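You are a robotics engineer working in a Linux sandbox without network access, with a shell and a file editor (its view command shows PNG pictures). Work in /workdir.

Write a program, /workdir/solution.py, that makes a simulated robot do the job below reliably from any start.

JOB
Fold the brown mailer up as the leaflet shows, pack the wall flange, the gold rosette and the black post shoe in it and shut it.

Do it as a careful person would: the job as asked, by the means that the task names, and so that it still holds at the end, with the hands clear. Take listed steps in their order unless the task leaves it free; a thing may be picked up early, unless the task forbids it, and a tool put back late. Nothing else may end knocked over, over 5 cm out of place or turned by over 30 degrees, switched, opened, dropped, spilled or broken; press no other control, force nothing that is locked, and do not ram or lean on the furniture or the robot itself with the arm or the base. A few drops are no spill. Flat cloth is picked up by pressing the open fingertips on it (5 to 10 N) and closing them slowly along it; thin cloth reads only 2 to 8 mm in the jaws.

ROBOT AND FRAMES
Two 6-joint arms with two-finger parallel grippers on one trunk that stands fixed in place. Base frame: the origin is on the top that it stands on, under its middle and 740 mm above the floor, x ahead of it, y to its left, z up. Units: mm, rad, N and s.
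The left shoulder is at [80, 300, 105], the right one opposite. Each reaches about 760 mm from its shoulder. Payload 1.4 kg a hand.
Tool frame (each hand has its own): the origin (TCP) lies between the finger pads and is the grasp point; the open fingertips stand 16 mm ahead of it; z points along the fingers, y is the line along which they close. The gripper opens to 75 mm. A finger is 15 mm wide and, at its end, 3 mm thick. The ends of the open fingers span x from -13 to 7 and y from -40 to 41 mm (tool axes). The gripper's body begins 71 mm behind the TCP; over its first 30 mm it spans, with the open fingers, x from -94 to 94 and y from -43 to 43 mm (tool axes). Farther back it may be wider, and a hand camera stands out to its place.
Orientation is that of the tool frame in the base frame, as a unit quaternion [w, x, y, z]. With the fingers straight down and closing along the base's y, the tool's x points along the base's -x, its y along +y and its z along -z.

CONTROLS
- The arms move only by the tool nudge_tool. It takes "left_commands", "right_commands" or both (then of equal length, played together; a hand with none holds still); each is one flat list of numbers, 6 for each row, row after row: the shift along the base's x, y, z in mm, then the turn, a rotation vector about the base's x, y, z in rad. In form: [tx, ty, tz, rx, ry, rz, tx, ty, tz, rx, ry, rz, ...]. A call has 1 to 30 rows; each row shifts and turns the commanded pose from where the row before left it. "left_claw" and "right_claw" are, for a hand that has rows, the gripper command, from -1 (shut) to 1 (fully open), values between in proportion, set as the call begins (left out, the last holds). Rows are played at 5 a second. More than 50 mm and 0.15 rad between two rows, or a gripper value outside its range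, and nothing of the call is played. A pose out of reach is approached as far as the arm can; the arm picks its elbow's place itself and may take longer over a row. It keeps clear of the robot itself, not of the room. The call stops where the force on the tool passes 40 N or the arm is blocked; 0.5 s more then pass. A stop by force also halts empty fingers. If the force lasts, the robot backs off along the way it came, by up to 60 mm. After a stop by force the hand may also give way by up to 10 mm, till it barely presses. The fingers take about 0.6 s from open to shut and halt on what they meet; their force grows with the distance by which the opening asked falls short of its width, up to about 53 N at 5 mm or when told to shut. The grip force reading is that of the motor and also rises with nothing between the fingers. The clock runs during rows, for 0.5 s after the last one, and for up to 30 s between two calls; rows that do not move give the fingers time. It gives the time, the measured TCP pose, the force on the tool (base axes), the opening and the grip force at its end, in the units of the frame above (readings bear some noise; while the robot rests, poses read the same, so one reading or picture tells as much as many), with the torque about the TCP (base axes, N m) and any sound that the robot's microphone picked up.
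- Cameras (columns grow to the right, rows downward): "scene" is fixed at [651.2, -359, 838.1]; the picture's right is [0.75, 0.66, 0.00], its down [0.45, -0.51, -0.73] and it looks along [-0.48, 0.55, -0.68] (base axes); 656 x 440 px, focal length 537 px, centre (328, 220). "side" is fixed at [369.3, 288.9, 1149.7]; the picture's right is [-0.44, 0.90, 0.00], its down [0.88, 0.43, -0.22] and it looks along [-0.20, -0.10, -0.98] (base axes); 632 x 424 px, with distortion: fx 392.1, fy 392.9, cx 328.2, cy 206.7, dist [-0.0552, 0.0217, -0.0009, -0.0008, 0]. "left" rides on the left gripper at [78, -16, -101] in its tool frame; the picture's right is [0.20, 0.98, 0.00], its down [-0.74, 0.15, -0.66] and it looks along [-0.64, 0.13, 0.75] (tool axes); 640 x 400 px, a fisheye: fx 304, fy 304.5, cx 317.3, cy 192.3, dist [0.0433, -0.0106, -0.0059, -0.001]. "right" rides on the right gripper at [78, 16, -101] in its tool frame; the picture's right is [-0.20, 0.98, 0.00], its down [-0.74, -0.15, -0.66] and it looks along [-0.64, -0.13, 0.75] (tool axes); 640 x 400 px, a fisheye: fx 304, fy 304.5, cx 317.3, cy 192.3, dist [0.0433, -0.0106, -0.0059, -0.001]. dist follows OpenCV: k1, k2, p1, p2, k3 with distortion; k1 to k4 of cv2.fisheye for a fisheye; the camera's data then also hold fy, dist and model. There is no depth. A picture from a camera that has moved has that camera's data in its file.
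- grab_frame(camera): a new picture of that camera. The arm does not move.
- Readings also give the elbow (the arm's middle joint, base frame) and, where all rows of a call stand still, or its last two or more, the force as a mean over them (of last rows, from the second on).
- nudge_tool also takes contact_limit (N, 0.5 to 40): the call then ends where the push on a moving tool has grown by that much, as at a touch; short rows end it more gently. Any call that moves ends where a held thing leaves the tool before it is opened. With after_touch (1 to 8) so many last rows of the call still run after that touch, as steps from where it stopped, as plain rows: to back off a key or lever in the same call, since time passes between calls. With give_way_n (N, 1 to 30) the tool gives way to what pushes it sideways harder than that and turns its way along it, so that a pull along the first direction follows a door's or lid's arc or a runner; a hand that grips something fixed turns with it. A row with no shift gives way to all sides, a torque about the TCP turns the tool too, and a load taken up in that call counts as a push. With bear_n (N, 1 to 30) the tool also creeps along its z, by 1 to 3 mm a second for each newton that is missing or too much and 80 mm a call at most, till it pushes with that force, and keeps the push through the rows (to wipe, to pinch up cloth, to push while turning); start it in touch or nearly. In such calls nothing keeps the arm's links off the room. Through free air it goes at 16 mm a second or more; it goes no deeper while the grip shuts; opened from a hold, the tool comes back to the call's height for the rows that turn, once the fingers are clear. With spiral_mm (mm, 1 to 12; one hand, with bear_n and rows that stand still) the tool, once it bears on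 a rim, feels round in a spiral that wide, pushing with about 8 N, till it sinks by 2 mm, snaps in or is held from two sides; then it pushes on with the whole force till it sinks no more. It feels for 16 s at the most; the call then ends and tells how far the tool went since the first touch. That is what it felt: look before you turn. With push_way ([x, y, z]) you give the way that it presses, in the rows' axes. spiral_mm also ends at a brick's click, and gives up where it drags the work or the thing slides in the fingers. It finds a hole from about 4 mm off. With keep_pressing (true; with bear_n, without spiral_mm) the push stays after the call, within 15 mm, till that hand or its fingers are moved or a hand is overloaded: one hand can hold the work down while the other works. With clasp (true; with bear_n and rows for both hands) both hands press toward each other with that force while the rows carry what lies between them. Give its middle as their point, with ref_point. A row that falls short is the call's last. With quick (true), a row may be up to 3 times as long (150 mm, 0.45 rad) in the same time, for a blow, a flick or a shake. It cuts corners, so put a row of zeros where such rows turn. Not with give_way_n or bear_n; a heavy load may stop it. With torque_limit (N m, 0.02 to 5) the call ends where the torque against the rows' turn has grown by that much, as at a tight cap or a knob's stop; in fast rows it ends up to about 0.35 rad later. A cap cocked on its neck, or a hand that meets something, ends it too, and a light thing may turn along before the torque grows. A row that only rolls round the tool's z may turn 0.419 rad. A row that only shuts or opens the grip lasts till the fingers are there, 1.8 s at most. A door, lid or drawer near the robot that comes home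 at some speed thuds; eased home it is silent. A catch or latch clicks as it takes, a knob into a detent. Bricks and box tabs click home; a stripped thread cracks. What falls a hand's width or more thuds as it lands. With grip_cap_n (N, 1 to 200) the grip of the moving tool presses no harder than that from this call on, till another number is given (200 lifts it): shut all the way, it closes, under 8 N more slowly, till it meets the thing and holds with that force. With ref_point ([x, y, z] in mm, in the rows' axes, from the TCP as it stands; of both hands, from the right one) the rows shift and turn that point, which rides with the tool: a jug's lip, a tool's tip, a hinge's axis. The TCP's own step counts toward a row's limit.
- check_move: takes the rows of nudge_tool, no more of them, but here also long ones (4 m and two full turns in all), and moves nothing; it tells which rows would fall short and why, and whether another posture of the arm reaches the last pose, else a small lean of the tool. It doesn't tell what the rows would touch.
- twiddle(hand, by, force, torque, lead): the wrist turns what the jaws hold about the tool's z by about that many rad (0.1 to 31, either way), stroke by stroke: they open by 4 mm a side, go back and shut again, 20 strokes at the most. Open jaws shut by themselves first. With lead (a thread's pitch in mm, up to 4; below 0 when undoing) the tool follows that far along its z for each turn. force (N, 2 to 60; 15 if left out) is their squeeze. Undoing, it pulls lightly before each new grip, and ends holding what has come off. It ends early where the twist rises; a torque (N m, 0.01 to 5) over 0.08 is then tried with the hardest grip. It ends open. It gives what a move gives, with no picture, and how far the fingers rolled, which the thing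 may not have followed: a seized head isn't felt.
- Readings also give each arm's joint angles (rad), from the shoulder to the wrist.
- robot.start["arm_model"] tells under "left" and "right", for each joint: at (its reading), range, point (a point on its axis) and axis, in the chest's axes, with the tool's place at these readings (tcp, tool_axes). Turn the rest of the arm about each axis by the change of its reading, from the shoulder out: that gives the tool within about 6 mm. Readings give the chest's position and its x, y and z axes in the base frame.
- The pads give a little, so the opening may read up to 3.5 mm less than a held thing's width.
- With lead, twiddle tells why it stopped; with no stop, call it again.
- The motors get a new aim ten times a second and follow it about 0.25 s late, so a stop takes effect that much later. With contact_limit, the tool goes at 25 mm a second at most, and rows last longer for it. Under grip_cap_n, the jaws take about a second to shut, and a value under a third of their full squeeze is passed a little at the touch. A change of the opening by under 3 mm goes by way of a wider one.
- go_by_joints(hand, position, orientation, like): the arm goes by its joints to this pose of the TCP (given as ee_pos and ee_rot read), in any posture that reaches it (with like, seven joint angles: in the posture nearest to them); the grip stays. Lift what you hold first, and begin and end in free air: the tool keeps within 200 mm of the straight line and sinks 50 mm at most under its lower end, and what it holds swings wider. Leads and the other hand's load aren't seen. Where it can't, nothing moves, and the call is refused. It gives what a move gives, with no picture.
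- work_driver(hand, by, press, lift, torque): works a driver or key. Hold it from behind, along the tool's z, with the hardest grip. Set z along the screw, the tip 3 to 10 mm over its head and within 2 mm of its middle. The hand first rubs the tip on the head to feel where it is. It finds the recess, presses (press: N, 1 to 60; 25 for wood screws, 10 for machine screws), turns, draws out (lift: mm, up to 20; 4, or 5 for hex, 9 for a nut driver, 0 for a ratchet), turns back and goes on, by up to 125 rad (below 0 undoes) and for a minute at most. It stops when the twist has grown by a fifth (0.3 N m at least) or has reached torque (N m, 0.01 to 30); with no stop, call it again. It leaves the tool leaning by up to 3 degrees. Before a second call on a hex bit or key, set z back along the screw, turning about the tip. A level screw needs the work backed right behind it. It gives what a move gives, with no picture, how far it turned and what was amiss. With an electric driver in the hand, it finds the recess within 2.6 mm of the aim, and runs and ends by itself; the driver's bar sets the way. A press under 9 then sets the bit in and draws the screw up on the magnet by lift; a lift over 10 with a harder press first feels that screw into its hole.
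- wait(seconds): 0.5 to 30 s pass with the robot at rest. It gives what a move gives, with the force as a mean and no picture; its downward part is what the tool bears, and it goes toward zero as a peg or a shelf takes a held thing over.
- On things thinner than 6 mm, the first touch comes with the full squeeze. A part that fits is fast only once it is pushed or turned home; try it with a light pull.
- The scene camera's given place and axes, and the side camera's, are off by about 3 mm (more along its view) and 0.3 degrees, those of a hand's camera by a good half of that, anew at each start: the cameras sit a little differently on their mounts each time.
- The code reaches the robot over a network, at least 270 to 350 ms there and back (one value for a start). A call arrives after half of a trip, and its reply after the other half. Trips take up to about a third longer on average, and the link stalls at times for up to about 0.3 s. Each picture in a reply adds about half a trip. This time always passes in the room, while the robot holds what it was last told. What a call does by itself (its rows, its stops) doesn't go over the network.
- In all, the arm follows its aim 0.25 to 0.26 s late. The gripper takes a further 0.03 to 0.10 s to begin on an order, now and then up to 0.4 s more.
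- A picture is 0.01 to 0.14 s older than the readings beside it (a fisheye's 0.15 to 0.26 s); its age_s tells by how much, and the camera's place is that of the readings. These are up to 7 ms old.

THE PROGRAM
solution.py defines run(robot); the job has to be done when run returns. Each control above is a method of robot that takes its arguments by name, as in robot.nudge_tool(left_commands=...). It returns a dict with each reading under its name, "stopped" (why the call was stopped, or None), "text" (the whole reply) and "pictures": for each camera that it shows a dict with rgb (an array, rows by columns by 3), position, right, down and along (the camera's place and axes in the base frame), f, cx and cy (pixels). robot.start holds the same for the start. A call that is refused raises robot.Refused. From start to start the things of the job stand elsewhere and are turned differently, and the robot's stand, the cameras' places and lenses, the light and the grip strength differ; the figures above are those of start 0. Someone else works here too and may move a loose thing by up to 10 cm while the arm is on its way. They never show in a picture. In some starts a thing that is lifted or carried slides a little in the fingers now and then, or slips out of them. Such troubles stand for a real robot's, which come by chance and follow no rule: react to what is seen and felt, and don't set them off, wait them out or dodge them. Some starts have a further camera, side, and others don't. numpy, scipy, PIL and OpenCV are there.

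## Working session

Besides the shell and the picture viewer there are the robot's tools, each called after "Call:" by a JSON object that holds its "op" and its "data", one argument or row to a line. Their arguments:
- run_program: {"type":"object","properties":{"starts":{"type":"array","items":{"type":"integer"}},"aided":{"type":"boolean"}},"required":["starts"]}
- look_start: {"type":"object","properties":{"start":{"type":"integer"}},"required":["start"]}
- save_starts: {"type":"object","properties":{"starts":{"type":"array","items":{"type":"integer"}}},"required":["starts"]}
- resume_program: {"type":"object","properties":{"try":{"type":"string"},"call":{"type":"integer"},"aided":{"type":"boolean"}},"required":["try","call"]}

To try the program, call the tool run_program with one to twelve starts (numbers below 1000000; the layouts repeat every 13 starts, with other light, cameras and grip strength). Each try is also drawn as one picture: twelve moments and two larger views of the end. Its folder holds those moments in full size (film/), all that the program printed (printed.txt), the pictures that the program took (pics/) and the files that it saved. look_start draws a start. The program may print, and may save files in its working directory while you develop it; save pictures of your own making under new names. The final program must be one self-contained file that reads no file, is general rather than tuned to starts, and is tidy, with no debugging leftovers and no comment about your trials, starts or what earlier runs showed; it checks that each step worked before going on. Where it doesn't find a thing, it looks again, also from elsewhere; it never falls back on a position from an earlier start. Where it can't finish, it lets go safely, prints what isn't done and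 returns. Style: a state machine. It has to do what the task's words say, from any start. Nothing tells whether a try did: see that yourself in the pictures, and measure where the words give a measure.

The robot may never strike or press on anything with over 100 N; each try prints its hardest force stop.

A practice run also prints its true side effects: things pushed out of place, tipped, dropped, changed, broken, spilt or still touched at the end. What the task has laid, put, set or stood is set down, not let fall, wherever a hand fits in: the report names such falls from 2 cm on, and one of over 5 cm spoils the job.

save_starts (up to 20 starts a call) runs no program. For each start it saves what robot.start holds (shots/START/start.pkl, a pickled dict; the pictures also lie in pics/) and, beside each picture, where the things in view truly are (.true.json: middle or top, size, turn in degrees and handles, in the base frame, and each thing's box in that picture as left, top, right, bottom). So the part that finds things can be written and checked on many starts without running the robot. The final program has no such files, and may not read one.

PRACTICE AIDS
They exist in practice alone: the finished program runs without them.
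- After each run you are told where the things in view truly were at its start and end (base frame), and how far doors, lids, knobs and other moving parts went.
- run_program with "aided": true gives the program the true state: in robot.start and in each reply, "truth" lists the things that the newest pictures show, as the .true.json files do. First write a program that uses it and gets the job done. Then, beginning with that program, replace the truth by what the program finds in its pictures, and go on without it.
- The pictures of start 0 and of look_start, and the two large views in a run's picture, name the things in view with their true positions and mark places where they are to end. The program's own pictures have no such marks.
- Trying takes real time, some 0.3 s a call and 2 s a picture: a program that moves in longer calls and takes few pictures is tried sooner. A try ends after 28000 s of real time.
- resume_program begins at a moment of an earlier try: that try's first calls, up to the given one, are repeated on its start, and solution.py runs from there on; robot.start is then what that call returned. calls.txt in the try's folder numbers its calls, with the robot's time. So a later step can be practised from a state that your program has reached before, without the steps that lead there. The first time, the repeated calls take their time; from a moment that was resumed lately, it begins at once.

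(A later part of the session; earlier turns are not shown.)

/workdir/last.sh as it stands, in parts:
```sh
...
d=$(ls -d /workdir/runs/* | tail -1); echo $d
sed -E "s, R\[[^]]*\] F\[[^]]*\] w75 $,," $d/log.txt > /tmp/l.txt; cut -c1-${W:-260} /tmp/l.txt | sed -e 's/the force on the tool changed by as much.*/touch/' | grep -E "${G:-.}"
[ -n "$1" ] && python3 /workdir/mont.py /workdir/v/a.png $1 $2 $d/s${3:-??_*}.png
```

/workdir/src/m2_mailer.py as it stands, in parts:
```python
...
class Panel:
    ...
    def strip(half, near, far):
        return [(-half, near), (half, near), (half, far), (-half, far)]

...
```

Call:
{"op": "run_program", "data": {
  "starts": [12,13,20,15,11,3,5],
  "aided": true
}}

```text
start 12: the program ran to its end; ended at 1597 s after 727 calls; force stops 0; side effects: fittings box left dust is still touched; picture: runs/077_start12/film.png
truly, at the start (base frame, mm): brown mailer middle [132.0, -75.0, 2.0], turned -97.0 degrees; wall flange middle [171.0, -455.0, 24.0], turned -122.0 degrees; brown mailer inside top [136.0, -76.0, 3.0], turned -97.0 degrees; gold rosette middle [243.0, -500.0, 24.0], turned -122.0 degrees; black post shoe middle [315.0, -545.0, 23.0], turned -122.0 degrees; order board middle [243.0, -500.0, 8.0], turned -122.0 degrees; brown mailer left lid wing middle [326.0, 16.0, 2.0], turned to 0.0 degrees (shut 90.0, open 0.0); brown mailer left inner wall middle [157.0, 134.0, 2.0], turned to 0.0 degrees (shut 90.0, open 0.0); brown mailer left back ear middle [236.0, 33.0, 2.0], turned to 0.0 degrees (shut 90.0, open 0.0); brown mailer left wall top middle [152.0, 96.0, 2.0], turned to 0.0 degrees (shut 90.0, open 0.0); brown mailer left outer wall middle [148.0, 58.0, 2.0], turned to -0.0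 degrees (shut 90.0, open 0.0); brown mailer right inner wall middle [108.0, -285.0, 2.0], turned to 0.0 degrees (shut 90.0, open 0.0); brown mailer right wall top middle [112.0, -247.0, 2.0], turned to 0.0 degrees (shut 90.0, open 0.0); brown mailer lid middle [314.0, -97.0, 2.0], turned to -0.0 degrees (shut 90.0, open 0.0); brown mailer tuck flap middle [400.0, -107.0, 2.0], turned to -0.0 degrees (shut 90.0, open 0.0); leaflet middle [540.0, -106.0, 133.0], turned -89.0 degrees
truly, at the end (base frame, mm): brown mailer middle [223.0, 0.0, 4.0], turned -87.0 degrees; wall flange middle [242.0, -41.0, 13.0], turned -134.0 degrees; brown mailer inside top [227.0, 0.0, 5.0], turned -87.0 degrees; gold rosette middle [240.0, 43.0, 13.0], turned -29.0 degrees; black post shoe middle [208.0, -1.0, 14.0], turned -29.0 degrees; brown mailer left lid wing middle [265.0, 88.0, 129.0], turned to 92.4 degrees (shut 90.0, open 0.0); brown mailer left wall top middle [220.0, 95.0, 75.0], turned to 88.3 degrees (shut 90.0, open 0.0); brown mailer lid middle [296.0, 4.0, 126.0], turned to 1.7 degrees (shut 90.0, open 0.0); brown mailer left back ear middle [254.0, 97.0, 39.0], turned to 89.5 degrees (shut 90.0, open 0.0); brown mailer left outer wall middle [218.0, 98.0, 39.0], turned to 89.6 degrees (shut 90.0, open 0.0); brown mailer tuck flap middle [278.0, 3.0, 202.0], turned to 54.2 degrees (shut 90.0, open 0.0); brown mailer back wall middle [284.0, 3.0, 37.0], turned to 83.7 degrees (shut 90.0, open 0.0); brown mailer front wall middle [167.0, -3.0, 41.0], turned to 89.4 degrees (shut 90.0, open 0.0); order board middle [243.0, -500.0, 8.0], turned -122.0 degrees; brown mailer right lid wing middle [280.0, -100.0, 129.0], turned to 54.0 degrees (shut 90.0, open 0.0); brown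 mailer right wall top middle [231.0, -95.0, 75.0], turned to 86.6 degrees (shut 90.0, open 0.0)
truly, parts that move: brown mailer left lid wing turns from 90 (shut) to 0 (open) degrees: 0 at the start, -1.3 to 92.4 on the way, 92.4 at the end; brown mailer left inner wall turns from 90 (shut) to 0 (open) degrees: 0 at the start, -0.4 to 126.2 on the way, 91.1 at the end; brown mailer left back ear turns from 90 (shut) to 0 (open) degrees: 0 at the start, 0 to 152.4 on the way, 89.5 at the end; brown mailer left wall top turns from 90 (shut) to 0 (open) degrees: 0 at the start, -0.8 to 89.9 on the way, 88.3 at the end; brown mailer left outer wall turns from 90 (shut) to 0 (open) degrees: -0 at the start, -0.1 to 90.4 on the way, 89.6 at the end; brown mailer right inner wall turns from 90 (shut) to 0 (open) degrees: 0 at the start, -0.1 to 129.1 on the way, 92.7 at the end; brown mailer right wall top turns from 90 (shut) to 0 (open) degrees: 0 at the start, -0.7 to 90.9 on the way, 86.6 at the end; brown mailer lid turns from 90 (shut) to 0 (open) degrees: -0 at the start, -5.2 to 2 on the way, 1.7 at the end

start 13: the program ran to its end; ended at 1384 s after 651 calls; force stops 0; side effects: fittings box on the floor; picture: runs/077_start13/film.png
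truly, at the start (base frame, mm): brown mailer middle [130.0, 130.0, 2.0], turned 99.0 degrees; wall flange middle [129.0, 461.0, 24.0], turned 5.0 degrees; brown mailer inside top [126.0, 130.0, 3.0], turned 99.0 degrees; gold rosette middle [122.0, 546.0, 24.0], turned 5.0 degrees; black post shoe middle [115.0, 631.0, 23.0], turned 5.0 degrees; brown mailer right front ear middle [200.0, 264.0, 2.0], turned to -0.0 degrees (shut 90.0, open 0.0); brown mailer front wall middle [221.0, 145.0, 2.0], turned to 0.0 degrees (shut 90.0, open 0.0); brown mailer right outer wall middle [108.0, 262.0, 2.0], turned to -0.0 degrees (shut 90.0, open 0.0); brown mailer right wall top middle [102.0, 301.0, 2.0], turned to 0.0 degrees (shut 90.0, open 0.0); brown mailer right inner wall middle [96.0, 339.0, 2.0], turned to 0.0 degrees (shut 90.0, open 0.0); brown mailer left front ear middle [239.0, 27.0, 2.0], turned to -0.0 degrees (shut 90.0, open 0.0); brown mailer left inner wall middle [165.0, -78.0, 2.0], turned to 0.0 degrees (shut 90.0, open 0.0); brown mailer left wall top middle [159.0, -40.0, 2.0], turned to 0.0 degrees (shut 90.0, open 0.0); order board middle [122.0, 546.0, 8.0], turned 5.0 degrees; brown mailer right back ear middle [21.0, 234.0, 2.0], turned to 0.0 degrees (shut 90.0, open 0.0); brown mailer left outer wall middle [152.0, -2.0, 2.0], turned to -0.0 degrees (shut 90.0, open 0.0)
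truly, at the end (base frame, mm): wall flange middle [129.0, 461.0, 24.0], turned 5.0 degrees; gold rosette middle [122.0, 546.0, 24.0], turned 5.0 degrees; black post shoe middle [115.0, 631.0, 23.0], turned 5.0 degrees; order board middle [122.0, 546.0, 8.0], turned 5.0 degrees
truly, parts that move: brown mailer right front ear turns from 90 (shut) to 0 (open) degrees: -0 at the start, -47.2 to 149.9 on the way, 87.7 at the end; brown mailer front wall turns from 90 (shut) to 0 (open) degrees: 0 at the start, 0 to 153.4 on the way, 86.6 at the end; brown mailer right outer wall turns from 90 (shut) to 0 (open) degrees: -0 at the start, -0.3 to 90.6 on the way, 51.6 at the end; brown mailer right wall top turns from 90 (shut) to 0 (open) degrees: 0 at the start, -0.8 to 72.1 on the way, 40.2 at the end; brown mailer right inner wall turns from 90 (shut) to 0 (open) degrees: 0 at the start, 0 to 128 on the way, 71.2 at the end; brown mailer left front ear turns from 90 (shut) to 0 (open) degrees: -0 at the start, -47.2 to 149.2 on the way, 89.5 at the end; brown mailer left inner wall turns from 90 (shut) to 0 (open) degrees: 0 at the start, -0.2 to 139.7 on the way, 105.8 at the end; brown mailer left wall top turns from 90 (shut) to 0 (open) degrees: 0 at the start, -0.9 to 81.7 on the way, 73.4 at the end

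start 20: the program ran to its end; ended at 1622 s after 745 calls; force stops 0; side effects: fittings box flap is still touched; fittings box right roll is still touched; picture: runs/077_start20/film.png
truly, at the start (base frame, mm): brown mailer middle [115.0, -113.0, 2.0], turned -91.0 degrees; wall flange middle [179.0, -419.0, 24.0], turned -167.0 degrees; brown mailer inside top [119.0, -113.0, 3.0], turned -91.0 degrees; gold rosette middle [199.0, -502.0, 24.0], turned -167.0 degrees; black post shoe middle [218.0, -584.0, 23.0], turned -167.0 degrees; brown mailer right lid wing middle [295.0, -230.0, 2.0], turned to 0.0 degrees (shut 90.0, open 0.0); brown mailer tuck flap middle [384.0, -118.0, 2.0], turned to -0.0 degrees (shut 90.0, open 0.0); leaflet middle [532.0, -117.0, 133.0], turned -90.0 degrees; brown mailer right back ear middle [203.0, -235.0, 2.0], turned to 0.0 degrees (shut 90.0, open 0.0); brown mailer lid middle [297.0, -116.0, 2.0], turned to -0.0 degrees (shut 90.0, open 0.0); brown mailer back wall middle [207.0, -114.0, 2.0], turned to -0.0 degrees (shut 90.0, open 0.0); order board middle [199.0, -502.0, 8.0], turned -167.0 degrees; brown mailer right wall top middle [111.0, -285.0, 2.0], turned to 0.0 degrees (shut 90.0, open 0.0); brown mailer right inner wall middle [111.0, -324.0, 2.0], turned to 0.0 degrees (shut 90.0, open 0.0); brown mailer right outer wall middle [112.0, -247.0, 2.0], turned to -0.0 degrees (shut 90.0, open 0.0); brown mailer left lid wing middle [299.0, -3.0, 2.0], turned to 0.0 degrees (shut 90.0, open 0.0)
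truly, at the end (base frame, mm): brown mailer middle [181.0, -5.0, 2.0], turned -77.0 degrees; wall flange middle [205.0, -42.0, 12.0], turned -83.0 degrees; brown mailer inside top [185.0, -4.0, 3.0], turned -77.0 degrees; gold rosette middle [187.0, 40.0, 12.0], turned -44.0 degrees; black post shoe middle [163.0, -9.0, 11.0], turned -15.0 degrees; brown mailer right wall top middle [202.0, -98.0, 73.0], turned to 86.5 degrees (shut 90.0, open 0.0); brown mailer tuck flap middle [160.0, -10.0, 137.0], turned to 104.7 degrees (shut 90.0, open 0.0); brown mailer right lid wing middle [209.0, -89.0, 102.0], turned to 87.8 degrees (shut 90.0, open 0.0); brown mailer lid middle [210.0, 2.0, 117.0], turned to 39.2 degrees (shut 90.0, open 0.0); brown mailer right front ear middle [170.0, -105.0, 37.0], turned to 89.5 degrees (shut 90.0, open 0.0); brown mailer right outer wall middle [203.0, -101.0, 37.0], turned to 89.6 degrees (shut 90.0, open 0.0); brown mailer right inner wall middle [201.0, -94.0, 38.0], turned to 92.9 degrees (shut 90.0, open 0.0); brown mailer left lid wing middle [171.0, 83.0, 102.0], turned to 87.6 degrees (shut 90.0, open 0.0); brown mailer left wall top middle [161.0, 88.0, 73.0], turned to 86.6 degrees (shut 90.0, open 0.0); brown mailer back wall middle [239.0, 8.0, 37.0], turned to 86.0 degrees (shut 90.0, open 0.0); brown mailer front wall middle [125.0, -17.0, 37.0], turned to 87.5 degrees (shut 90.0, open 0.0)
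truly, parts that move: brown mailer right lid wing turns from 90 (shut) to 0 (open) degrees: 0 at the start, -0.1 to 94.5 on the way, 87.8 at the end; brown mailer tuck flap turns from 90 (shut) to 0 (open) degrees: -0 at the start, -1.3 to 104.7 on the way, 104.7 at the end; brown mailer right back ear turns from 90 (shut) to 0 (open) degrees: 0 at the start, 0 to 152.6 on the way, 89.5 at the end; brown mailer lid turns from 90 (shut) to 0 (open) degrees: -0 at the start, -8.8 to 53.5 on the way, 39.2 at the end; brown mailer back wall turns from 90 (shut) to 0 (open) degrees: -0 at the start, -0.4 to 88.8 on the way, 86 at the end; brown mailer right wall top turns from 90 (shut) to 0 (open) degrees: 0 at the start, -0.9 to 98.1 on the way, 86.5 at the end; brown mailer right inner wall turns from 90 (shut) to 0 (open) degrees: 0 at the start, 0 to 104.5 on the way, 92.9 at the end; brown mailer right outer wall turns from 90 (shut) to 0 (open) degrees: -0 at the start, -1.3 to 90.3 on the way, 89.6 at the end

start 15: the program ran to its end; ended at 1552 s after 736 calls; force stops 1, the hardest at 40 N; side effects: none; picture: runs/077_start15/film.png
truly, at the start (base frame, mm): brown mailer middle [150.0, 129.0, 2.0], turned 65.0 degrees; wall flange middle [201.0, 671.0, 24.0], turned 158.0 degrees; brown mailer inside top [146.0, 130.0, 3.0], turned 65.0 degrees; gold rosette middle [169.0, 593.0, 24.0], turned 158.0 degrees; black post shoe middle [137.0, 514.0, 23.0], turned 158.0 degrees; brown mailer right front ear middle [282.0, 200.0, 2.0], turned to -0.0 degrees (shut 90.0, open 0.0); brown mailer right inner wall middle [238.0, 321.0, 2.0], turned to 0.0 degrees (shut 90.0, open 0.0); brown mailer right wall top middle [222.0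, 286.0, 2.0], turned to 0.0 degrees (shut 90.0, open 0.0); brown mailer right outer wall middle [206.0, 250.0, 2.0], turned to -0.0 degrees (shut 90.0, open 0.0); brown mailer front wall middle [233.0, 90.0, 2.0], turned to 0.0 degrees (shut 90.0, open 0.0); brown mailer right back ear middle [117.0, 276.0, 2.0], turned to 0.0 degrees (shut 90.0, open 0.0); brown mailer left front ear middle [182.0, -18.0, 2.0], turned to -0.0 degrees (shut 90.0, open 0.0); brown mailer back wall middle [66.0, 167.0, 2.0], turned to -0.0 degrees (shut 90.0, open 0.0); brown mailer right lid wing middle [31.0, 307.0, 2.0], turned to 0.0 degrees (shut 90.0, open 0.0); order board middle [169.0, 593.0, 8.0], turned 158.0 degrees; brown mailer left inner wall middle [62.0, -63.0, 2.0], turned to 0.0 degrees (shut 90.0, open 0.0)
truly, at the end (base frame, mm): brown mailer middle [218.0, -2.0, 2.0], turned -95.0 degrees; wall flange middle [238.0, -47.0, 12.0], turned 108.0 degrees; brown mailer inside top [222.0, -2.0, 3.0], turned -95.0 degrees; gold rosette middle [241.0, 40.0, 12.0], turned 101.0 degrees; black post shoe middle [201.0, -1.0, 11.0], turned 153.0 degrees; brown mailer left wall top middle [226.0, 93.0, 73.0], turned to 88.3 degrees (shut 90.0, open 0.0); brown mailer left front ear middle [193.0, 95.0, 37.0], turned to 89.5 degrees (shut 90.0, open 0.0); brown mailer left inner wall middle [225.0, 89.0, 38.0], turned to 91.1 degrees (shut 90.0, open 0.0); brown mailer left outer wall middle [226.0, 96.0, 37.0], turned to 89.6 degrees (shut 90.0, open 0.0); brown mailer left back ear middle [261.0, 90.0, 38.0], turned to 89.5 degrees (shut 90.0, open 0.0); brown mailer left lid wing middle [297.0, 105.0, 126.0], turned to 0.3 degrees (shut 90.0, open 0.0); brown mailer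 right wall top middle [210.0, -97.0, 73.0], turned to 86.6 degrees (shut 90.0, open 0.0); brown mailer right lid wing middle [258.0, -108.0, 129.0], turned to 54.1 degrees (shut 90.0, open 0.0); brown mailer front wall middle [159.0, 3.0, 37.0], turned to 87.0 degrees (shut 90.0, open 0.0); brown mailer right front ear middle [177.0, -94.0, 37.0], turned to 89.5 degrees (shut 90.0, open 0.0); brown mailer right outer wall middle [209.0, -100.0, 37.0], turned to 89.6 degrees (shut 90.0, open 0.0)
truly, parts that move: brown mailer right front ear turns from 90 (shut) to 0 (open) degrees: -0 at the start, -45.2 to 149.6 on the way, 89.5 at the end; brown mailer right inner wall turns from 90 (shut) to 0 (open) degrees: 0 at the start, 0 to 125.9 on the way, 92.8 at the end; brown mailer right wall top turns from 90 (shut) to 0 (open) degrees: 0 at the start, -0.8 to 88.9 on the way, 86.6 at the end; brown mailer right outer wall turns from 90 (shut) to 0 (open) degrees: -0 at the start, -0.5 to 90.4 on the way, 89.6 at the end; brown mailer front wall turns from 90 (shut) to 0 (open) degrees: 0 at the start, 0 to 152.8 on the way, 87 at the end; brown mailer right back ear turns from 90 (shut) to 0 (open) degrees: 0 at the start, -0.9 to 152.4 on the way, 89.5 at the end; brown mailer left front ear turns from 90 (shut) to 0 (open) degrees: -0 at the start, -45.1 to 149.4 on the way, 89.5 at the end; brown mailer back wall turns from 90 (shut) to 0 (open) degrees: -0 at the start, -1.5 to 89 on the way, 83.8 at the end

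start 11: the program ran to its end; ended at 1613 s after 751 calls; force stops 0; side effects: order disc is still touched; picture: runs/077_start11/film.png
truly, at the start (base frame, mm): brown mailer middle [140.0, 79.0, 2.0], turned -74.0 degrees; wall flange middle [344.0, -350.0, 24.0], turned 25.0 degrees; brown mailer inside top [144.0, 80.0, 3.0], turned -74.0 degrees; gold rosette middle [307.0, -273.0, 24.0], turned 25.0 degrees; black post shoe middle [271.0, -196.0, 23.0], turned 25.0 degrees; order board middle [307.0, -273.0, 8.0], turned 25.0 degrees; brown mailer left lid wing middle [283.0, 239.0, 2.0], turned to 0.0 degrees (shut 90.0, open 0.0); brown mailer tuck flap middle [398.0, 155.0, 2.0], turned to -0.0 degrees (shut 90.0, open 0.0); leaflet middle [540.0, 131.0, 133.0], turned -89.0 degrees; brown mailer lid middle [315.0, 130.0, 2.0], turned to -0.0 degrees (shut 90.0, open 0.0); brown mailer left back ear middle [193.0, 220.0, 2.0], turned to 0.0 degrees (shut 90.0, open 0.0); brown mailer back wall middle [228.0, 105.0, 2.0], turned to -0.0 degrees (shut 90.0, open 0.0); brown mailer right inner wall middle [199.0, -123.0, 2.0], turned to 0.0 degrees (shut 90.0, open 0.0); brown mailer right lid wing middle [347.0, 21.0, 2.0], turned to 0.0 degrees (shut 90.0, open 0.0); brown mailer right wall top middle [188.0, -87.0, 2.0], turned to 0.0 degrees (shut 90.0, open 0.0); brown mailer left outer wall middle [102.0, 208.0, 2.0], turned to -0.0 degrees (shut 90.0, open 0.0)
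truly, at the end (base frame, mm): brown mailer middle [200.0, 27.0, 2.0], turned -108.0 degrees; wall flange middle [213.0, -23.0, 12.0], turned 87.0 degrees; brown mailer inside top [203.0, 26.0, 3.0], turned -108.0 degrees; gold rosette middle [241.0, 57.0, 12.0], turned 36.0 degrees; black post shoe middle [269.0, -201.0, 75.0], turned 26.0 degrees; brown mailer right lid wing middle [234.0, -104.0, 126.0], turned to -1.5 degrees (shut 90.0, open 0.0); order board middle [307.0, -276.0, 8.0], turned 26.0 degrees; brown mailer right back ear middle [204.0, -74.0, 39.0], turned to 89.5 degrees (shut 90.0, open 0.0); brown mailer right wall top middle [170.0, -63.0, 73.0], turned to 75.3 degrees (shut 90.0, open 0.0); brown mailer right outer wall middle [169.0, -66.0, 37.0], turned to 89.8 degrees (shut 90.0, open 0.0); brown mailer right inner wall middle [171.0, -60.0, 39.0], turned to 103.9 degrees (shut 90.0, open 0.0); brown mailer lid middle [269.0, 4.0, 126.0], turned to -1.5 degrees (shut 90.0, open 0.0); brown mailer back wall middle [257.0, 8.0, 37.0], turned to 82.9 degrees (shut 90.0, open 0.0); brown mailer tuck flap middle [282.0, 0.0, 212.0], turned to -0.0 degrees (shut 90.0, open 0.0); brown mailer front wall middle [146.0, 45.0, 37.0], turned to 89.3 degrees (shut 90.0, open 0.0); brown mailer left back ear middle [263.0, 106.0, 39.0], turned to 89.8 degrees (shut 90.0, open 0.0)
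truly, parts that move: brown mailer left lid wing turns from 90 (shut) to 0 (open) degrees: 0 at the start, 0 to 1 on the way, 0.6 at the end; brown mailer tuck flap turns from 90 (shut) to 0 (open) degrees: -0 at the start, -0 to -0 on the way, -0 at the end; brown mailer lid turns from 90 (shut) to 0 (open) degrees: -0 at the start, -2.4 to 0.7 on the way, -1.5 at the end; brown mailer left back ear turns from 90 (shut) to 0 (open) degrees: 0 at the start, 0 to 151.8 on the way, 89.8 at the end; brown mailer back wall turns from 90 (shut) to 0 (open) degrees: -0 at the start, -0.6 to 92.4 on the way, 82.9 at the end; brown mailer right inner wall turns from 90 (shut) to 0 (open) degrees: 0 at the start, -0.2 to 140.6 on the way, 103.9 at the end; brown mailer right lid wing turns from 90 (shut) to 0 (open) degrees: 0 at the start, -2.4 to 1.3 on the way, -1.5 at the end; brown mailer right wall top turns from 90 (shut) to 0 (open) degrees: 0 at the start, -0.6 to 80.8 on the way, 75.3 at the end

start 3: the program ran to its end; ended at 1109 s after 491 calls; force stops 2, the hardest at 58 N; side effects: none; picture: runs/077_start3/film.png
truly, at the start (base frame, mm): brown mailer middle [183.0, 190.0, 2.0], turned 95.0 degrees; wall flange middle [3.0, 491.0, 24.0], turned -4.0 degrees; brown mailer inside top [179.0, 190.0, 3.0], turned 95.0 degrees; gold rosette middle [9.0, 576.0, 24.0], turned -4.0 degrees; black post shoe middle [15.0, 661.0, 23.0], turned -4.0 degrees; brown mailer right front ear middle [263.0, 317.0, 2.0], turned to -0.0 degrees (shut 90.0, open 0.0); brown mailer front wall middle [274.0, 198.0, 2.0], turned to 0.0 degrees (shut 90.0, open 0.0); brown mailer right outer wall middle [172.0, 324.0, 2.0], turned to -0.0 degrees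 (shut 90.0, open 0.0); brown mailer right wall top middle [169.0, 362.0, 2.0], turned to 0.0 degrees (shut 90.0, open 0.0); brown mailer left front ear middle [283.0, 78.0, 2.0], turned to -0.0 degrees (shut 90.0, open 0.0); brown mailer right inner wall middle [166.0, 400.0, 2.0], turned to 0.0 degrees (shut 90.0, open 0.0); brown mailer left outer wall middle [194.0, 56.0, 2.0], turned to -0.0 degrees (shut 90.0, open 0.0); brown mailer right back ear middle [83.0, 302.0, 2.0], turned to 0.0 degrees (shut 90.0, open 0.0); brown mailer back wall middle [91.0, 182.0, 2.0], turned to -0.0 degrees (shut 90.0, open 0.0); brown mailer left inner wall middle [200.0, -20.0, 2.0], turned to 0.0 degrees (shut 90.0, open 0.0); brown mailer left wall top middle [197.0, 18.0, 2.0], turned to 0.0 degrees (shut 90.0, open 0.0)
truly, at the end (base frame, mm): brown mailer middle [192.0, -16.0, 2.0], turned -101.0 degrees; wall flange middle [3.0, 491.0, 24.0], turned -4.0 degrees; brown mailer inside top [196.0, -17.0, 3.0], turned -101.0 degrees; gold rosette middle [9.0, 576.0, 24.0], turned -4.0 degrees; black post shoe middle [15.0, 661.0, 23.0], turned -4.0 degrees; brown mailer right lid wing middle [240.0, -140.0, 127.0], turned to 0.3 degrees (shut 90.0, open 0.0); brown mailer right inner wall middle [154.0, -222.0, 13.0], turned to 19.1 degrees (shut 90.0, open 0.0); brown mailer right wall top middle [161.0, -186.0, 2.0], turned to -0.8 degrees (shut 90.0, open 0.0); brown mailer left lid wing middle [281.0, 83.0, 126.0], turned to 0.6 degrees (shut 90.0, open 0.0); brown mailer right back ear middle [209.0, -117.0, 38.0], turned to 87.5 degrees (shut 90.0, open 0.0); brown mailer right outer wall middle [168.0, -148.0, 2.0], turned to 0.1 degrees (shut 90.0, open 0.0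); order board middle [9.0, 576.0, 8.0], turned -4.0 degrees; brown mailer left wall top middle [210.0, 78.0, 73.0], turned to 86.6 degrees (shut 90.0, open 0.0); brown mailer left outer wall middle [210.0, 81.0, 37.0], turned to 89.6 degrees (shut 90.0, open 0.0); brown mailer left inner wall middle [209.0, 74.0, 38.0], turned to 92.8 degrees (shut 90.0, open 0.0); brown mailer right front ear middle [143.0, -105.0, 36.0], turned to 86.4 degrees (shut 90.0, open 0.0)
truly, parts that move: brown mailer right front ear turns from 90 (shut) to 0 (open) degrees: -0 at the start, -45.4 to 149.6 on the way, 86.4 at the end; brown mailer front wall turns from 90 (shut) to 0 (open) degrees: 0 at the start, 0 to 152.9 on the way, 88.9 at the end; brown mailer right outer wall turns from 90 (shut) to 0 (open) degrees: -0 at the start, -0.6 to 0.3 on the way, 0.1 at the end; brown mailer right wall top turns from 90 (shut) to 0 (open) degrees: 0 at the start, -0.8 to 1.1 on the way, -0.8 at the end; brown mailer left front ear turns from 90 (shut) to 0 (open) degrees: -0 at the start, -45.4 to 149.8 on the way, 89.5 at the end; brown mailer right inner wall turns from 90 (shut) to 0 (open) degrees: 0 at the start, -0.1 to 41.7 on the way, 19.1 at the end; brown mailer left outer wall turns from 90 (shut) to 0 (open) degrees: -0 at the start, -0.1 to 90.4 on the way, 89.6 at the end; brown mailer right back ear turns from 90 (shut) to 0 (open) degrees: 0 at the start, 0 to 152.2 on the way, 87.5 at the end

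start 5: the program ran to its end; ended at 1118 s after 534 calls; force stops 1, the hardest at 40 N; side effects: none; picture: runs/077_start5/film.png
truly, at the start (base frame, mm): brown mailer middle [152.0, 105.0, 2.0], turned 64.0 degrees; wall flange middle [35.0, 606.0, 24.0], turned -129.0 degrees; brown mailer inside top [149.0, 106.0, 3.0], turned 64.0 degrees; gold rosette middle [101.0, 552.0, 24.0], turned -129.0 degrees; black post shoe middle [167.0, 498.0, 23.0], turned -129.0 degrees; brown mailer right inner wall middle [245.0, 294.0, 2.0], turned to 0.0 degrees (shut 90.0, open 0.0); brown mailer right front ear middle [287.0, 173.0, 2.0], turned to -0.0 degrees (shut 90.0, open 0.0); brown mailer right wall top middle [228.0, 260.0, 2.0], turned to 0.0 degrees (shut 90.0, open 0.0); brown mailer right outer wall middle [211.0, 225.0, 2.0], turned to -0.0 degrees (shut 90.0, open 0.0); brown mailer right back ear middle [124.0, 252.0, 2.0], turned to 0.0 degrees (shut 90.0, open 0.0); brown mailer front wall middle [235.0, 64.0, 2.0], turned to 0.0 degrees (shut 90.0, open 0.0); brown mailer left front ear middle [181.0, -43.0, 2.0], turned to -0.0 degrees (shut 90.0, open 0.0); brown mailer right lid wing middle [39.0, 286.0, 2.0], turned to 0.0 degrees (shut 90.0, open 0.0); brown mailer back wall middle [70.0, 145.0, 2.0], turned to -0.0 degrees (shut 90.0, open 0.0); order board middle [101.0, 552.0, 8.0], turned -129.0 degrees; brown mailer left inner wall middle [60.0, -85.0, 2.0], turned to 0.0 degrees (shut 90.0, open 0.0)
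truly, at the end (base frame, mm): brown mailer middle [226.0, 10.0, 2.0], turned -89.0 degrees; wall flange middle [35.0, 606.0, 24.0], turned -129.0 degrees; brown mailer inside top [230.0, 10.0, 3.0], turned -89.0 degrees; gold rosette middle [101.0, 552.0, 24.0], turned -129.0 degrees; black post shoe middle [167.0, 498.0, 23.0], turned -129.0 degrees; brown mailer left inner wall middle [220.0, 219.0, 13.0], turned to 19.2 degrees (shut 90.0, open 0.0); brown mailer right inner wall middle [231.0, -199.0, 12.0], turned to 18.4 degrees (shut 90.0, open 0.0); order board middle [101.0, 552.0, 8.0], turned -129.0 degrees; brown mailer left wall top middle [221.0, 183.0, 2.0], turned to -0.6 degrees (shut 90.0, open 0.0); brown mailer right wall top middle [230.0, -163.0, 2.0], turned to -0.8 degrees (shut 90.0, open 0.0); brown mailer left lid wing middle [365.0, 127.0, 93.0], turned to 0.4 degrees (shut 90.0, open 0.0); brown mailer right lid wing middle [371.0, -100.0, 93.0], turned to 0.5 degrees (shut 90.0, open 0.0); brown mailer left outer wall middle [222.0, 144.0, 2.0], turned to 0.5 degrees (shut 90.0, open 0.0); brown mailer left back ear middle [285.0, 107.0, 44.0], turned to 88.8 degrees (shut 90.0, open 0.0); brown mailer right outer wall middle [229.0, -124.0, 2.0], turned to 0.1 degrees (shut 90.0, open 0.0); brown mailer right back ear middle [289.0, -84.0, 44.0], turned to 89.3 degrees (shut 90.0, open 0.0)
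truly, parts that move: brown mailer right inner wall turns from 90 (shut) to 0 (open) degrees: 0 at the start, -0.5 to 40.6 on the way, 18.4 at the end; brown mailer right front ear turns from 90 (shut) to 0 (open) degrees: -0 at the start, -45.6 to 150.2 on the way, 87.7 at the end; brown mailer right wall top turns from 90 (shut) to 0 (open) degrees: 0 at the start, -0.8 to 2 on the way, -0.8 at the end; brown mailer right outer wall turns from 90 (shut) to 0 (open) degrees: -0 at the start, -0.3 to 0.6 on the way, 0.1 at the end; brown mailer right back ear turns from 90 (shut) to 0 (open) degrees: 0 at the start, 0 to 152.3 on the way, 89.3 at the end; brown mailer front wall turns from 90 (shut) to 0 (open) degrees: 0 at the start, 0 to 153.1 on the way, 88.2 at the end; brown mailer left front ear turns from 90 (shut) to 0 (open) degrees: -0 at the start, -45.6 to 150.3 on the way, 87.9 at the end; brown mailer right lid wing turns from 90 (shut) to 0 (open) degrees: 0 at the start, 0 to 0.7 on the way, 0.5 at the end
```

```bash
cd /workdir; mkdir -p bak/2230; cp -r src bak/2230/; cat > dev/ov.py <<'EOF'
"""compact overview of runs: ov.py run [starts] ; FROM=STATE"""
import sys,glob,re,os
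run=int(sys.argv[1]); F=os.environ.get('FROM')
for D in sorted(glob.glob(f'/workdir/runs/{run:03d}_*')):
    s=D.split('start')[-1]
    if sys.argv[2:] and s not in sys.argv[2:]: continue
    o=[f'[{s}]']; on=not F
    for l in open(D+'/log.txt'):
        t=l.split()
        if not t: continue
        if t[0]=='##':
            on=on or t[2]==F
            if on: o.append(f'|{t[2][:4]}')
        elif t[0] in('END','STOP','CRASH') or l.startswith(('  File','Traceback')) or 'Error' in l: o.append(l.strip())
        elif not on: continue
        elif t[0]=='>':
            if t[2]=='slide': o.append(f'{t[1]}{t[3][0]}>{t[5]}')
            else: o.append(f"{t[1]}:{t[2].replace('fold_','')[:5]}{'' if '=' in t[6] or '[' in t[6] else t[6]}/{t[4][0]}{t[3]}")
        elif t[0]=='!!': o.append('**'+l.split(': ',1)[-1].strip()[:60]+'**')
        elif t[0]=='=': o+=[x for x in t if x.endswith('!')]+(['TILT'+t[t.index('TILT')+1]] if 'TILT' in t else [])
        elif t[0]=='u' and 'FAIL' in t: o.append('uF'+t[1])
        elif t[0]=='.' and 'passed its limit' in l: o.append('F40@'+t[1])
    print(' '.join(o)+'\n')
EOF
python3 dev/ov.py 77
```

```text
[11] |SURV |FIND |FLAP 50:priseRBe/l27 68:priseLBe/l25 86:creasRBe/r15 105r>(176,111,-37) 118:prisefront/l27 138:prisefront/l27 155r>(177,141,-38) 169:creasfront/l17 **the card is not between the pads.** 184r>(141,255,-37) front=35/30! 198l>(141,255,11) 213:creasfront/l18 230r>(213,56,71) 244r>(195,-4,70) 257:creasfront/l20 277r>(177,72,-26) 292r>(123,6,-86) 305:creasRBe/l19 326:creasLBe/l17 343:creasLBe/r16 |BACK 362:raiseLBe/l14 |STAT 385l>(204,8,-109) |EARS 398:frontRFe/r20 424:frontRFe/r9 452:priseLi/l18 Li=14/19! 470l>(201,36,-122) 483:frontLFe/l22 510:frontLFe/l16 537r>(203,165,-73) Li=13/19! 553:priseRi/l17 |SIDE 571l>(224,105,-76)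 584:roll_/r10 616l>(220,-21,-99) 630:roll_/l14 **the tabs did not click home.** 677:roll_/l14 |STAT |PACK 707:pack/r25 727:pack/r25 745:pack/r22 STOP wall time END 751 PACK t1613 wall1564 cpu207 setbacks 2 rss245

[12] |SURV |FIND |FLAP 45:priseLBe/r27 62:priseLBe/r27 79:priseRBe/r23 96:creasLBe/l17 114l>(186,-104,-146) 127:prisefront/r27 145:prisefront/r27 LBe=57/61! 162:creasfront/r17 179l>(186,-64,-146) 195:creasfront/r21 213l>(128,2,-86) 227:creasRBe/r17 245:creasRBe/l19 264:creasLBe/r15 |BACK 282:raiseLBe/l15 **the stroke is out of reach.** 292:raiseRBe/r13 |STAT 315l>(225,0,-90) |EARS 329:frontLFe/l13 354:frontLFe/l17 381:priseRi/r17 399l>(185,-67,-54) 413:frontRFe/r23 437:frontRFe/r16 464l>(204,32,-114) 478:priseLi/l20 Li=13/19! |SIDE 495l>(240,50,-91) 508:roll_/r15 Li=15/19! 545:roll_/l8 |STAT 584l>(225,0,-90) |PACK 598:pack/r23 618:pack/r24 636:pack/r21 |LID_ 654:lid_ftuck/l13 685:lid_fRw/r9 716:lid_fLw/l11 STOP wall time END 727 LID_FLAPS t1597 wall1566 cpu213 setbacks 1 rss244

[13] |SURV |FIND |FLAP 44:prisefront/l27 61:creasfront/l15 78l>(185,-102,-153) 92:creasfront/r21 111:priseLBe/r25 **the fingertip missed the flap's edge.** 125:priseLBe/r21 142r>(129,-12,-94) 155:priseRBe/l27 175:creasLBe/l17 192:creasLBe/r19 211:creasRBe/r17 228:creasRBe/l18 |BACK 247:raiseLBe/l15 |STAT 269l>(225,0,-90) |EARS 282:frontRFe/r15 308:frontRFe/r18 333:priseLi/l15 351:frontLFe/l13 376:frontLFe/l20 401:priseRi/r17 Ri=15/19! |SIDE 420:roll_/l15 453:roll_/r14 **the tabs did not click home.** 501:roll_/r13 **the tabs did not click home.** 551:roll_/r10 **the tabs did not click home.** 601l>(236,75,-100) 615:roll_/r15 **a move was stopped.** uF632 uF634 uF639 uF641 uF647 uF649 **the mailer can no longer be made out. Not done: rolling in t** END 651 SIDE_WALLS t1384 wall1415 cpu196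 setbacks 5 rss282

[15] |SURV |FIND |FLAP 43:prisefront/r22 61:creasfront/r17 78l>(191,-135,-151) 93:creasfront/r21 111:priseLBe/r22 **the fingertip missed the flap's edge.** 125:priseLBe/r22 **the fingertip missed the flap's edge.** 139:priseLBe/r19 **the fingertip missed the flap's edge.** 153:priseLBe/r19 **the fingertip missed the flap's edge.** 167:priseLBe/r19 **the fingertip missed the flap's edge.** 181r>(136,-12,-90) 194r>(120,-14,-92) 207:priseLBe/r27 224:priseLBe/r27 241:creasLBe/l21 259:priseRBe/r21 277:creasLBe/r19 296l>(123,16,-92) 311:creasRBe/r17 329:creasRBe/l19 |BACK 348:raiseLBe/l19 |STAT 370r>(225,0,-90) |EARS 384:frontRFe/r13 409:frontRFe/r19 447:priseLi/l18 465:frontLFe/l13 490:frontLFe/l20 515:priseRi/r15 F40@522 **a move was stopped.** Ri=-6/1! 532:priseRi/r15 |SIDE 549:roll_/r15 587:roll_/l12 |STAT |PACK 617:pack/l23 637:pack/l22 656:pack/l24 |LID_ 675:lid_ftuck/l13 708:lid_fRw/r10 STOP wall time END 736 LID_FLAPS t1552 wall1560 cpu235 setbacks 6 rss245

[20] |SURV |FIND |FLAP 45:priseLBe/r27 62:creasLBe/l15 81l>(152,-115,-127) 94:prisefront/r23 112:prisefront/r22 129l>(168,-117,-139) 143l>(176,-85,-148) 156:creasfront/r17 174l>(181,-54,-147) 189:creasfront/r17 207l>(127,4,-87) 221:priseRBe/l27 240:creasRBe/r18 258:creasRBe/l19 277:creasLBe/r17 |BACK 296:raiseLBe/l15 |STAT 317r>(225,0,-90) |EARS 331:frontLFe/l13 355:frontLFe/l19 380:priseRi/r16 Ri=14/19! 398:frontRFe/r13 425:frontRFe/r17 452:priseLi/l14 Li=15/19! |SIDE 470:roll_/r13 506:roll_/l13 |STAT |PACK 536:pack/r22 **the wall flange is not where it was.** 547:pack/r20 565:pack/r26 583:pack/r23 |LID_ 602:lid_ftuck/l10 636:lid_fRw/r7 668l>(222,2,-78) 682:lid_fLw/l7 |WING 711:bringRw/r16 |TUCK 730:tuck_/l25 STOP wall time END 745 TUCK t1622 wall1561 cpu199 setbacks 1 rss258

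[3] |SURV |FIND |FLAP 43:prisefront/l27 60:creasfront/l13 77l>(218,125,82) 90:creasfront/l20 112l>(126,-5,-87) 126:priseRBe/l27 146:priseLBe/r23 164:creasLBe/l20 182:creasLBe/r18 201:creasRBe/r17 218:creasRBe/l18 |BACK 237:raiseRBe/r18 |STAT 260l>(225,0,-90) |EARS 274:frontLFe/l15 301:frontLFe/l17 326:priseRi/r16 Ri=14/19! 344:frontRFe/r13 369:frontRFe/r17 396:priseLi/l15 Li=15/19! |SIDE 414:roll_/l14 **a move was stopped.** F40@441 F40@443 uF450 uF452 uF458 uF467 front=81/89! back=99/84! lid=8/1! tuck=-4/-0! Lo=2/90! Lt=-1/87! Li=15/93! |EARS 467r>(234,-174,97) **the arm was stopped on its way.** uF474 uF476 uF480 uF482 uF487 uF489 **the mailer can no longer be made out. Not done: folding in t** END 491 EARS t1109 wall1157 cpu190 setbacks 2 rss258

[5] |SURV |FIND |FLAP 45:prisefront/r22 64:creasfront/r17 **the card is not between the pads.** 78:creasfront/r15 **the card is not between the pads.** 92:creasfront/l11 110l>(178,-114,-155) 124:creasfront/r20 144:priseLBe/r21 F40@150 **a move was stopped.** 160r>(121,9,-96) 173:priseRBe/l27 191:priseLBe/r23 209:creasRBe/r18 226:creasRBe/l18 245:creasLBe/l17 262:creasLBe/r19 |BACK 282:raiseLBe/l19 |STAT 306r>(225,0,-90) |EARS 321:frontRFe/r18 348:frontRFe/r20 376:priseLi/l16 394:frontLFe/l13 419:frontLFe/l18 446:priseRi/r16 **a move was stopped.** Ri=13/18! |SIDE 468:roll_/r13 **the stroke is out of reach.** 492:roll_/l12 **the stroke is out of reach.** 517:roll_/r12 **the stroke is out of reach.** **too much went wrong in rolling in the side walls. Not done: ** END 534 SIDE_WALLS t1117 wall1109 cpu166 setbacks 7 rss241
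```

```bash
cd /workdir; export W=150; ./L 77 13 420 500 | grep -v '^  u' | sed 's/<attempt//; s/roll_in/ri/'
```

```text
--- /workdir/runs/077_start13
  = 420 t928 look (218,3,-89) err -6,-3,-0.4  front=86 back=44 RFe=87 RBe=88 Ri=15/19! LFe=89? LBe=90 Li=18?
## 420 SIDE_WALLS t928 wall896 cpu129
> 420 ri 15 left m13 s=-1 [-252.   38.    6.] | right m14 RBe lean=52 swing=90 up=50 [95. 68. 52.]
  . 421 travel<approach R (83,67,101.5)(107,66,101.2) u(.01,-.06,1.00) F(-1,1,1) w24.5 g0 
  . 424 get_round<clasp R (82,69,53.3)(107,69,53.0) u(.01,-.06,1.00) F(-1,1,1) w24.5 g0 
  . 425 pinch<clasp R (94,69,51.9)(97,69,51.9) u(.01,-.06,1.00) F(1,-0,2) w2.4 g12 
  . 426 pinch<clasp R (94,69,51.9)(97,69,51.9) u(.01,-.06,1.00) F(-1,-1,1) w2.4 g12 
  . 427 pinch<clasp R (93,69,51.9)(98,69,51.8) u(.01,-.06,1.00) F(0,-0,-0) w5.6 g0 
  . 428 pinch<clasp R (94,69,51.9)(97,69,51.9) u(.01,-.06,1.00) F(-1,1,0) w2.2 g53 
  . 429 lead<ri R (95,30,46.5)(97,30,46.5) u(.02,-.73,.68) F(1,-1,9) w2.2 g54 
  . 430 travel<approach L (-271,40,50.1)(-271,40,50.1) u(-.70,-.01,.72) F(-1,2,0) w0.0 g41 
  . 433 ri L (-166,19,99.8)(-166,19,99.8) u(-.53,-.65,.54) F(-3,0,2) w0.0 g41 
  . 434 ri L (-127,22,63.2)(-81,21,112.7) u(-.55,-.67,.50) F(-1,1,2) w67.6 g1 
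  . 435 ri L (-102,21,53.5)(-48,20,83.2) u(-.36,-.66,.66) F(-3,0,1) w62.1 g0 
  . 436 ri L (-102,20,31.6)(-55,20,47.8) u(-.24,-.66,.71) F(-1,-1,2) w50.1 g0 
  . 437 ri L (-99,19,31.2)(-69,20,36.6) u(-.13,-.66,.74) F(-3,-1,3) w30.5 g2 
  . 438 ri L (-99,22,31.1)(-90,22,31.2) u(.00,-.67,.74) F(2,2,1) w8.5 g48 
  . 439 ri L (-100,20,30.3)(-83,20,30.7) u(-.01,-.66,.75) F(2,1,2) w17.0 g5 
  . 440 ri L (-98,20,28.9)(-89,20,29.1) u(-.00,-.66,.75) F(1,-0,-0) w9.6 g12 
  . 441 ri L (-104,18,18.1)(-95,18,18.0) u(.02,-.66,.75) F(1,1,24) w9.1 g9 
  . 442 ri L (-106,18,16.9)(-92,19,16.7) u(.03,-.66,.75) F(2,1,21) w14.2 g0 {'heard': 'click, click'}
  . 443 ri L (-111,-32,77.6)(-81,-32,77.5) u(.00,-.64,.77) F(0,1,0) w29.9 g0 
  . 444 release<ri R (94,33,47.2)(97,33,47.2) u(.03,-.74,.67) F(-0,0,1) w2.2 g53 
  . 445 let_go<release R (83,32,46.5)(107,33,46.4) u(.03,-.74,.67) F(-1,-1,0) w24.3 g0 
  . 446 back_off<let_go R (86,0,72.6)(111,1,72.5) u(.03,-.74,.67) F(-2,-0,0) w24.3 g0 
  . 449 travel<view_of L (-88,-59,233.5)(-75,-1,278.2) u(-.78,-.25,.57) F(0,-0,-1) w75.1 g0 
  = 453 t988 look (214,2,-86) err -6,-3,0.6  front=87 back=82 RFe=89 RBe=89 Ri=15
> 453 ri 14 right m13 s=1 [252.  38.   6.] | left m24  [-95. -15.  44.]
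  . 454 travel<park R (438,89,148.6)(459,77,148.6) u(-.22,-.37,.90) F(-1,-0,-2) w24.3 g0 
  . 455 travel<approach L (-113,-30,86.0)(-78,-30,86.3) u(-.00,-.35,.94) F(-1,-0,1) w35.8 g0 
  . 458 get_round<take_hold L (-114,-16,44.3)(-78,-16,44.3) u(.00,-.35,.94) F(1,-0,2) w35.8 g0 
  . 459 pinch<take_hold L (-100,-16,42.6)(-91,-16,42.6) u(.00,-.34,.94) F(0,-1,0) w9.1 g24 
  . 460 pinch<take_hold L (-100,-16,42.6)(-91,-16,42.6) u(.00,-.34,.94) F(-0,0,0) w9.0 g37 
  . 461 hold_down<ri L (-100,-17,42.2)(-91,-17,42.2) u(.00,-.34,.94) F(1,1,8) w9.0 g37 
  . 462 travel<approach R (271,39,50.5)(271,39,50.5) u(.71,-.01,.71) F(-1,-0,0) w0.0 g40 
  . 465 ri R (166,22,100.4)(166,22,100.4) u(.53,-.66,.53) F(2,1,-1) w0.0 g39 
  . 466 ri R (82,18,103.4)(129,20,54.9) u(.55,-.65,.52) F(3,0,2) w67.8 g0 
  . 467 ri R (51,23,82.5)(105,24,53.6) u(.35,-.68,.65) F(2,-1,2) w62.0 g1 
  . 468 ri R (57,23,45.6)(105,23,29.8) u(.23,-.67,.71) F(2,-0,0) w49.9 g0 
  . 469 ri R (74,22,32.0)(103,23,27.5) u(.11,-.67,.74) F(-0,-0,2) w30.0 g1 
  . 470 ri R (93,22,28.4)(101,22,28.4) u(.00,-.66,.75) F(1,2,-0) w8.2 g53 
  . 471 ri R (86,21,27.0)(104,21,26.9) u(.00,-.66,.75) F(2,0,0) w18.5 g1 
  . 472 ri R (93,21,26.7)(102,21,26.7) u(-.00,-.66,.75) F(1,0,2) w8.9 g10 
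  . 473 ri R (97,18,16.1)(106,18,16.4) u(-.02,-.66,.75) F(-1,0,21) w8.8 g9 
  . 474 ri R (93,18,15.5)(107,18,15.8) u(-.01,-.66,.75) F(-2,-1,22) w13.7 g0 
  . 475 ri R (88,21,23.8)(103,21,23.8) u(.00,-.66,.75) F(-1,-0,1) w14.5 g1 
  . 476 ri R (93,21,23.6)(102,21,23.7) u(-.00,-.66,.76) F(1,-0,0) w8.9 g9 
  . 477 ri R (97,18,15.9)(106,18,16.1) u(-.02,-.65,.76) F(-2,-1,24) w8.9 g10 
  . 478 ri R (93,18,15.2)(107,18,15.4) u(-.01,-.65,.76) F(-1,-1,24) w13.9 g0 
  . 479 ri R (88,22,24.2)(103,21,24.2) u(-.00,-.66,.75) F(-0,1,-0) w14.9 g0 
  . 480 ri R (93,21,24.1)(102,21,24.2) u(-.00,-.66,.75) F(1,-1,-1) w8.6 g33 
  . 481 ri R (97,17,16.4)(106,17,16.5) u(-.01,-.66,.75) F(-0,-3,23) w8.6 g33 
  . 482 ri R (92,17,14.9)(106,17,15.1) u(-.01,-.65,.76) F(2,-1,24) w14.5 g1 
  . 483 ri R (88,20,22.9)(103,20,22.8) u(.01,-.66,.75) F(0,1,-1) w14.4 g0 
  . 484 ri R (93,20,23.0)(102,20,23.0) u(.00,-.66,.75) F(1,-0,0) w8.8 g32 
  . 485 ri R (97,17,15.3)(105,17,15.5) u(-.01,-.65,.76) F(0,-1,26) w8.8 g33 
  . 486 ri R (93,16,14.6)(107,16,14.9) u(-.02,-.65,.76) F(1,-0,25) w13.8 g1 
  . 487 ri R (83,-26,76.5)(113,-26,76.6) u(-.00,-.65,.76) F(0,1,-1) w29.9 g0 
!! 487 Setback in rolling in the side walls: the tabs did not click home.
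  . 488 withdraw<unwind R (85,-25,76.1)(115,-25,76.1) u(.00,-.65,.76) F(-0,0,1) w29.9 g0 
  . 489 withdraw<unwind R (78,-25,76.1)(120,-25,76.2) u(.00,-.65,.76) F(-1,0,1) w41.7 g0 
  . 490 back_off<withdraw R (81,-25,124.6)(123,-25,124.4) u(.01,-.44,.90) F(1,-1,-2) w41.7 g0 
  . 491 withdraw<unwind L (-99,-14,42.6)(-90,-14,42.6) u(-.00,-.34,.94) F(1,1,2) w9.0 g38 
  . 492 withdraw<unwind L (-108,-14,43.2)(-79,-14,43.5) u(-.01,-.35,.94) F(1,1,1) w29.6 g0 
  . 493 back_off<withdraw L (-110,-25,89.4)(-80,-25,89.6) u(-.00,-.34,.94) F(-2,1,-1) w29.6 g0 
  . 496 travel<view_of R (96,61,251.6)(127,3,215.2) u(.81,.06,.58) F(-1,2,1) w74.7 g0 
  . 497 travel<view_of R (97,58,253.3)(127,-1,218.4) u(.81,.07,.58) F(1,-0,-2) w74.7 g0 
```

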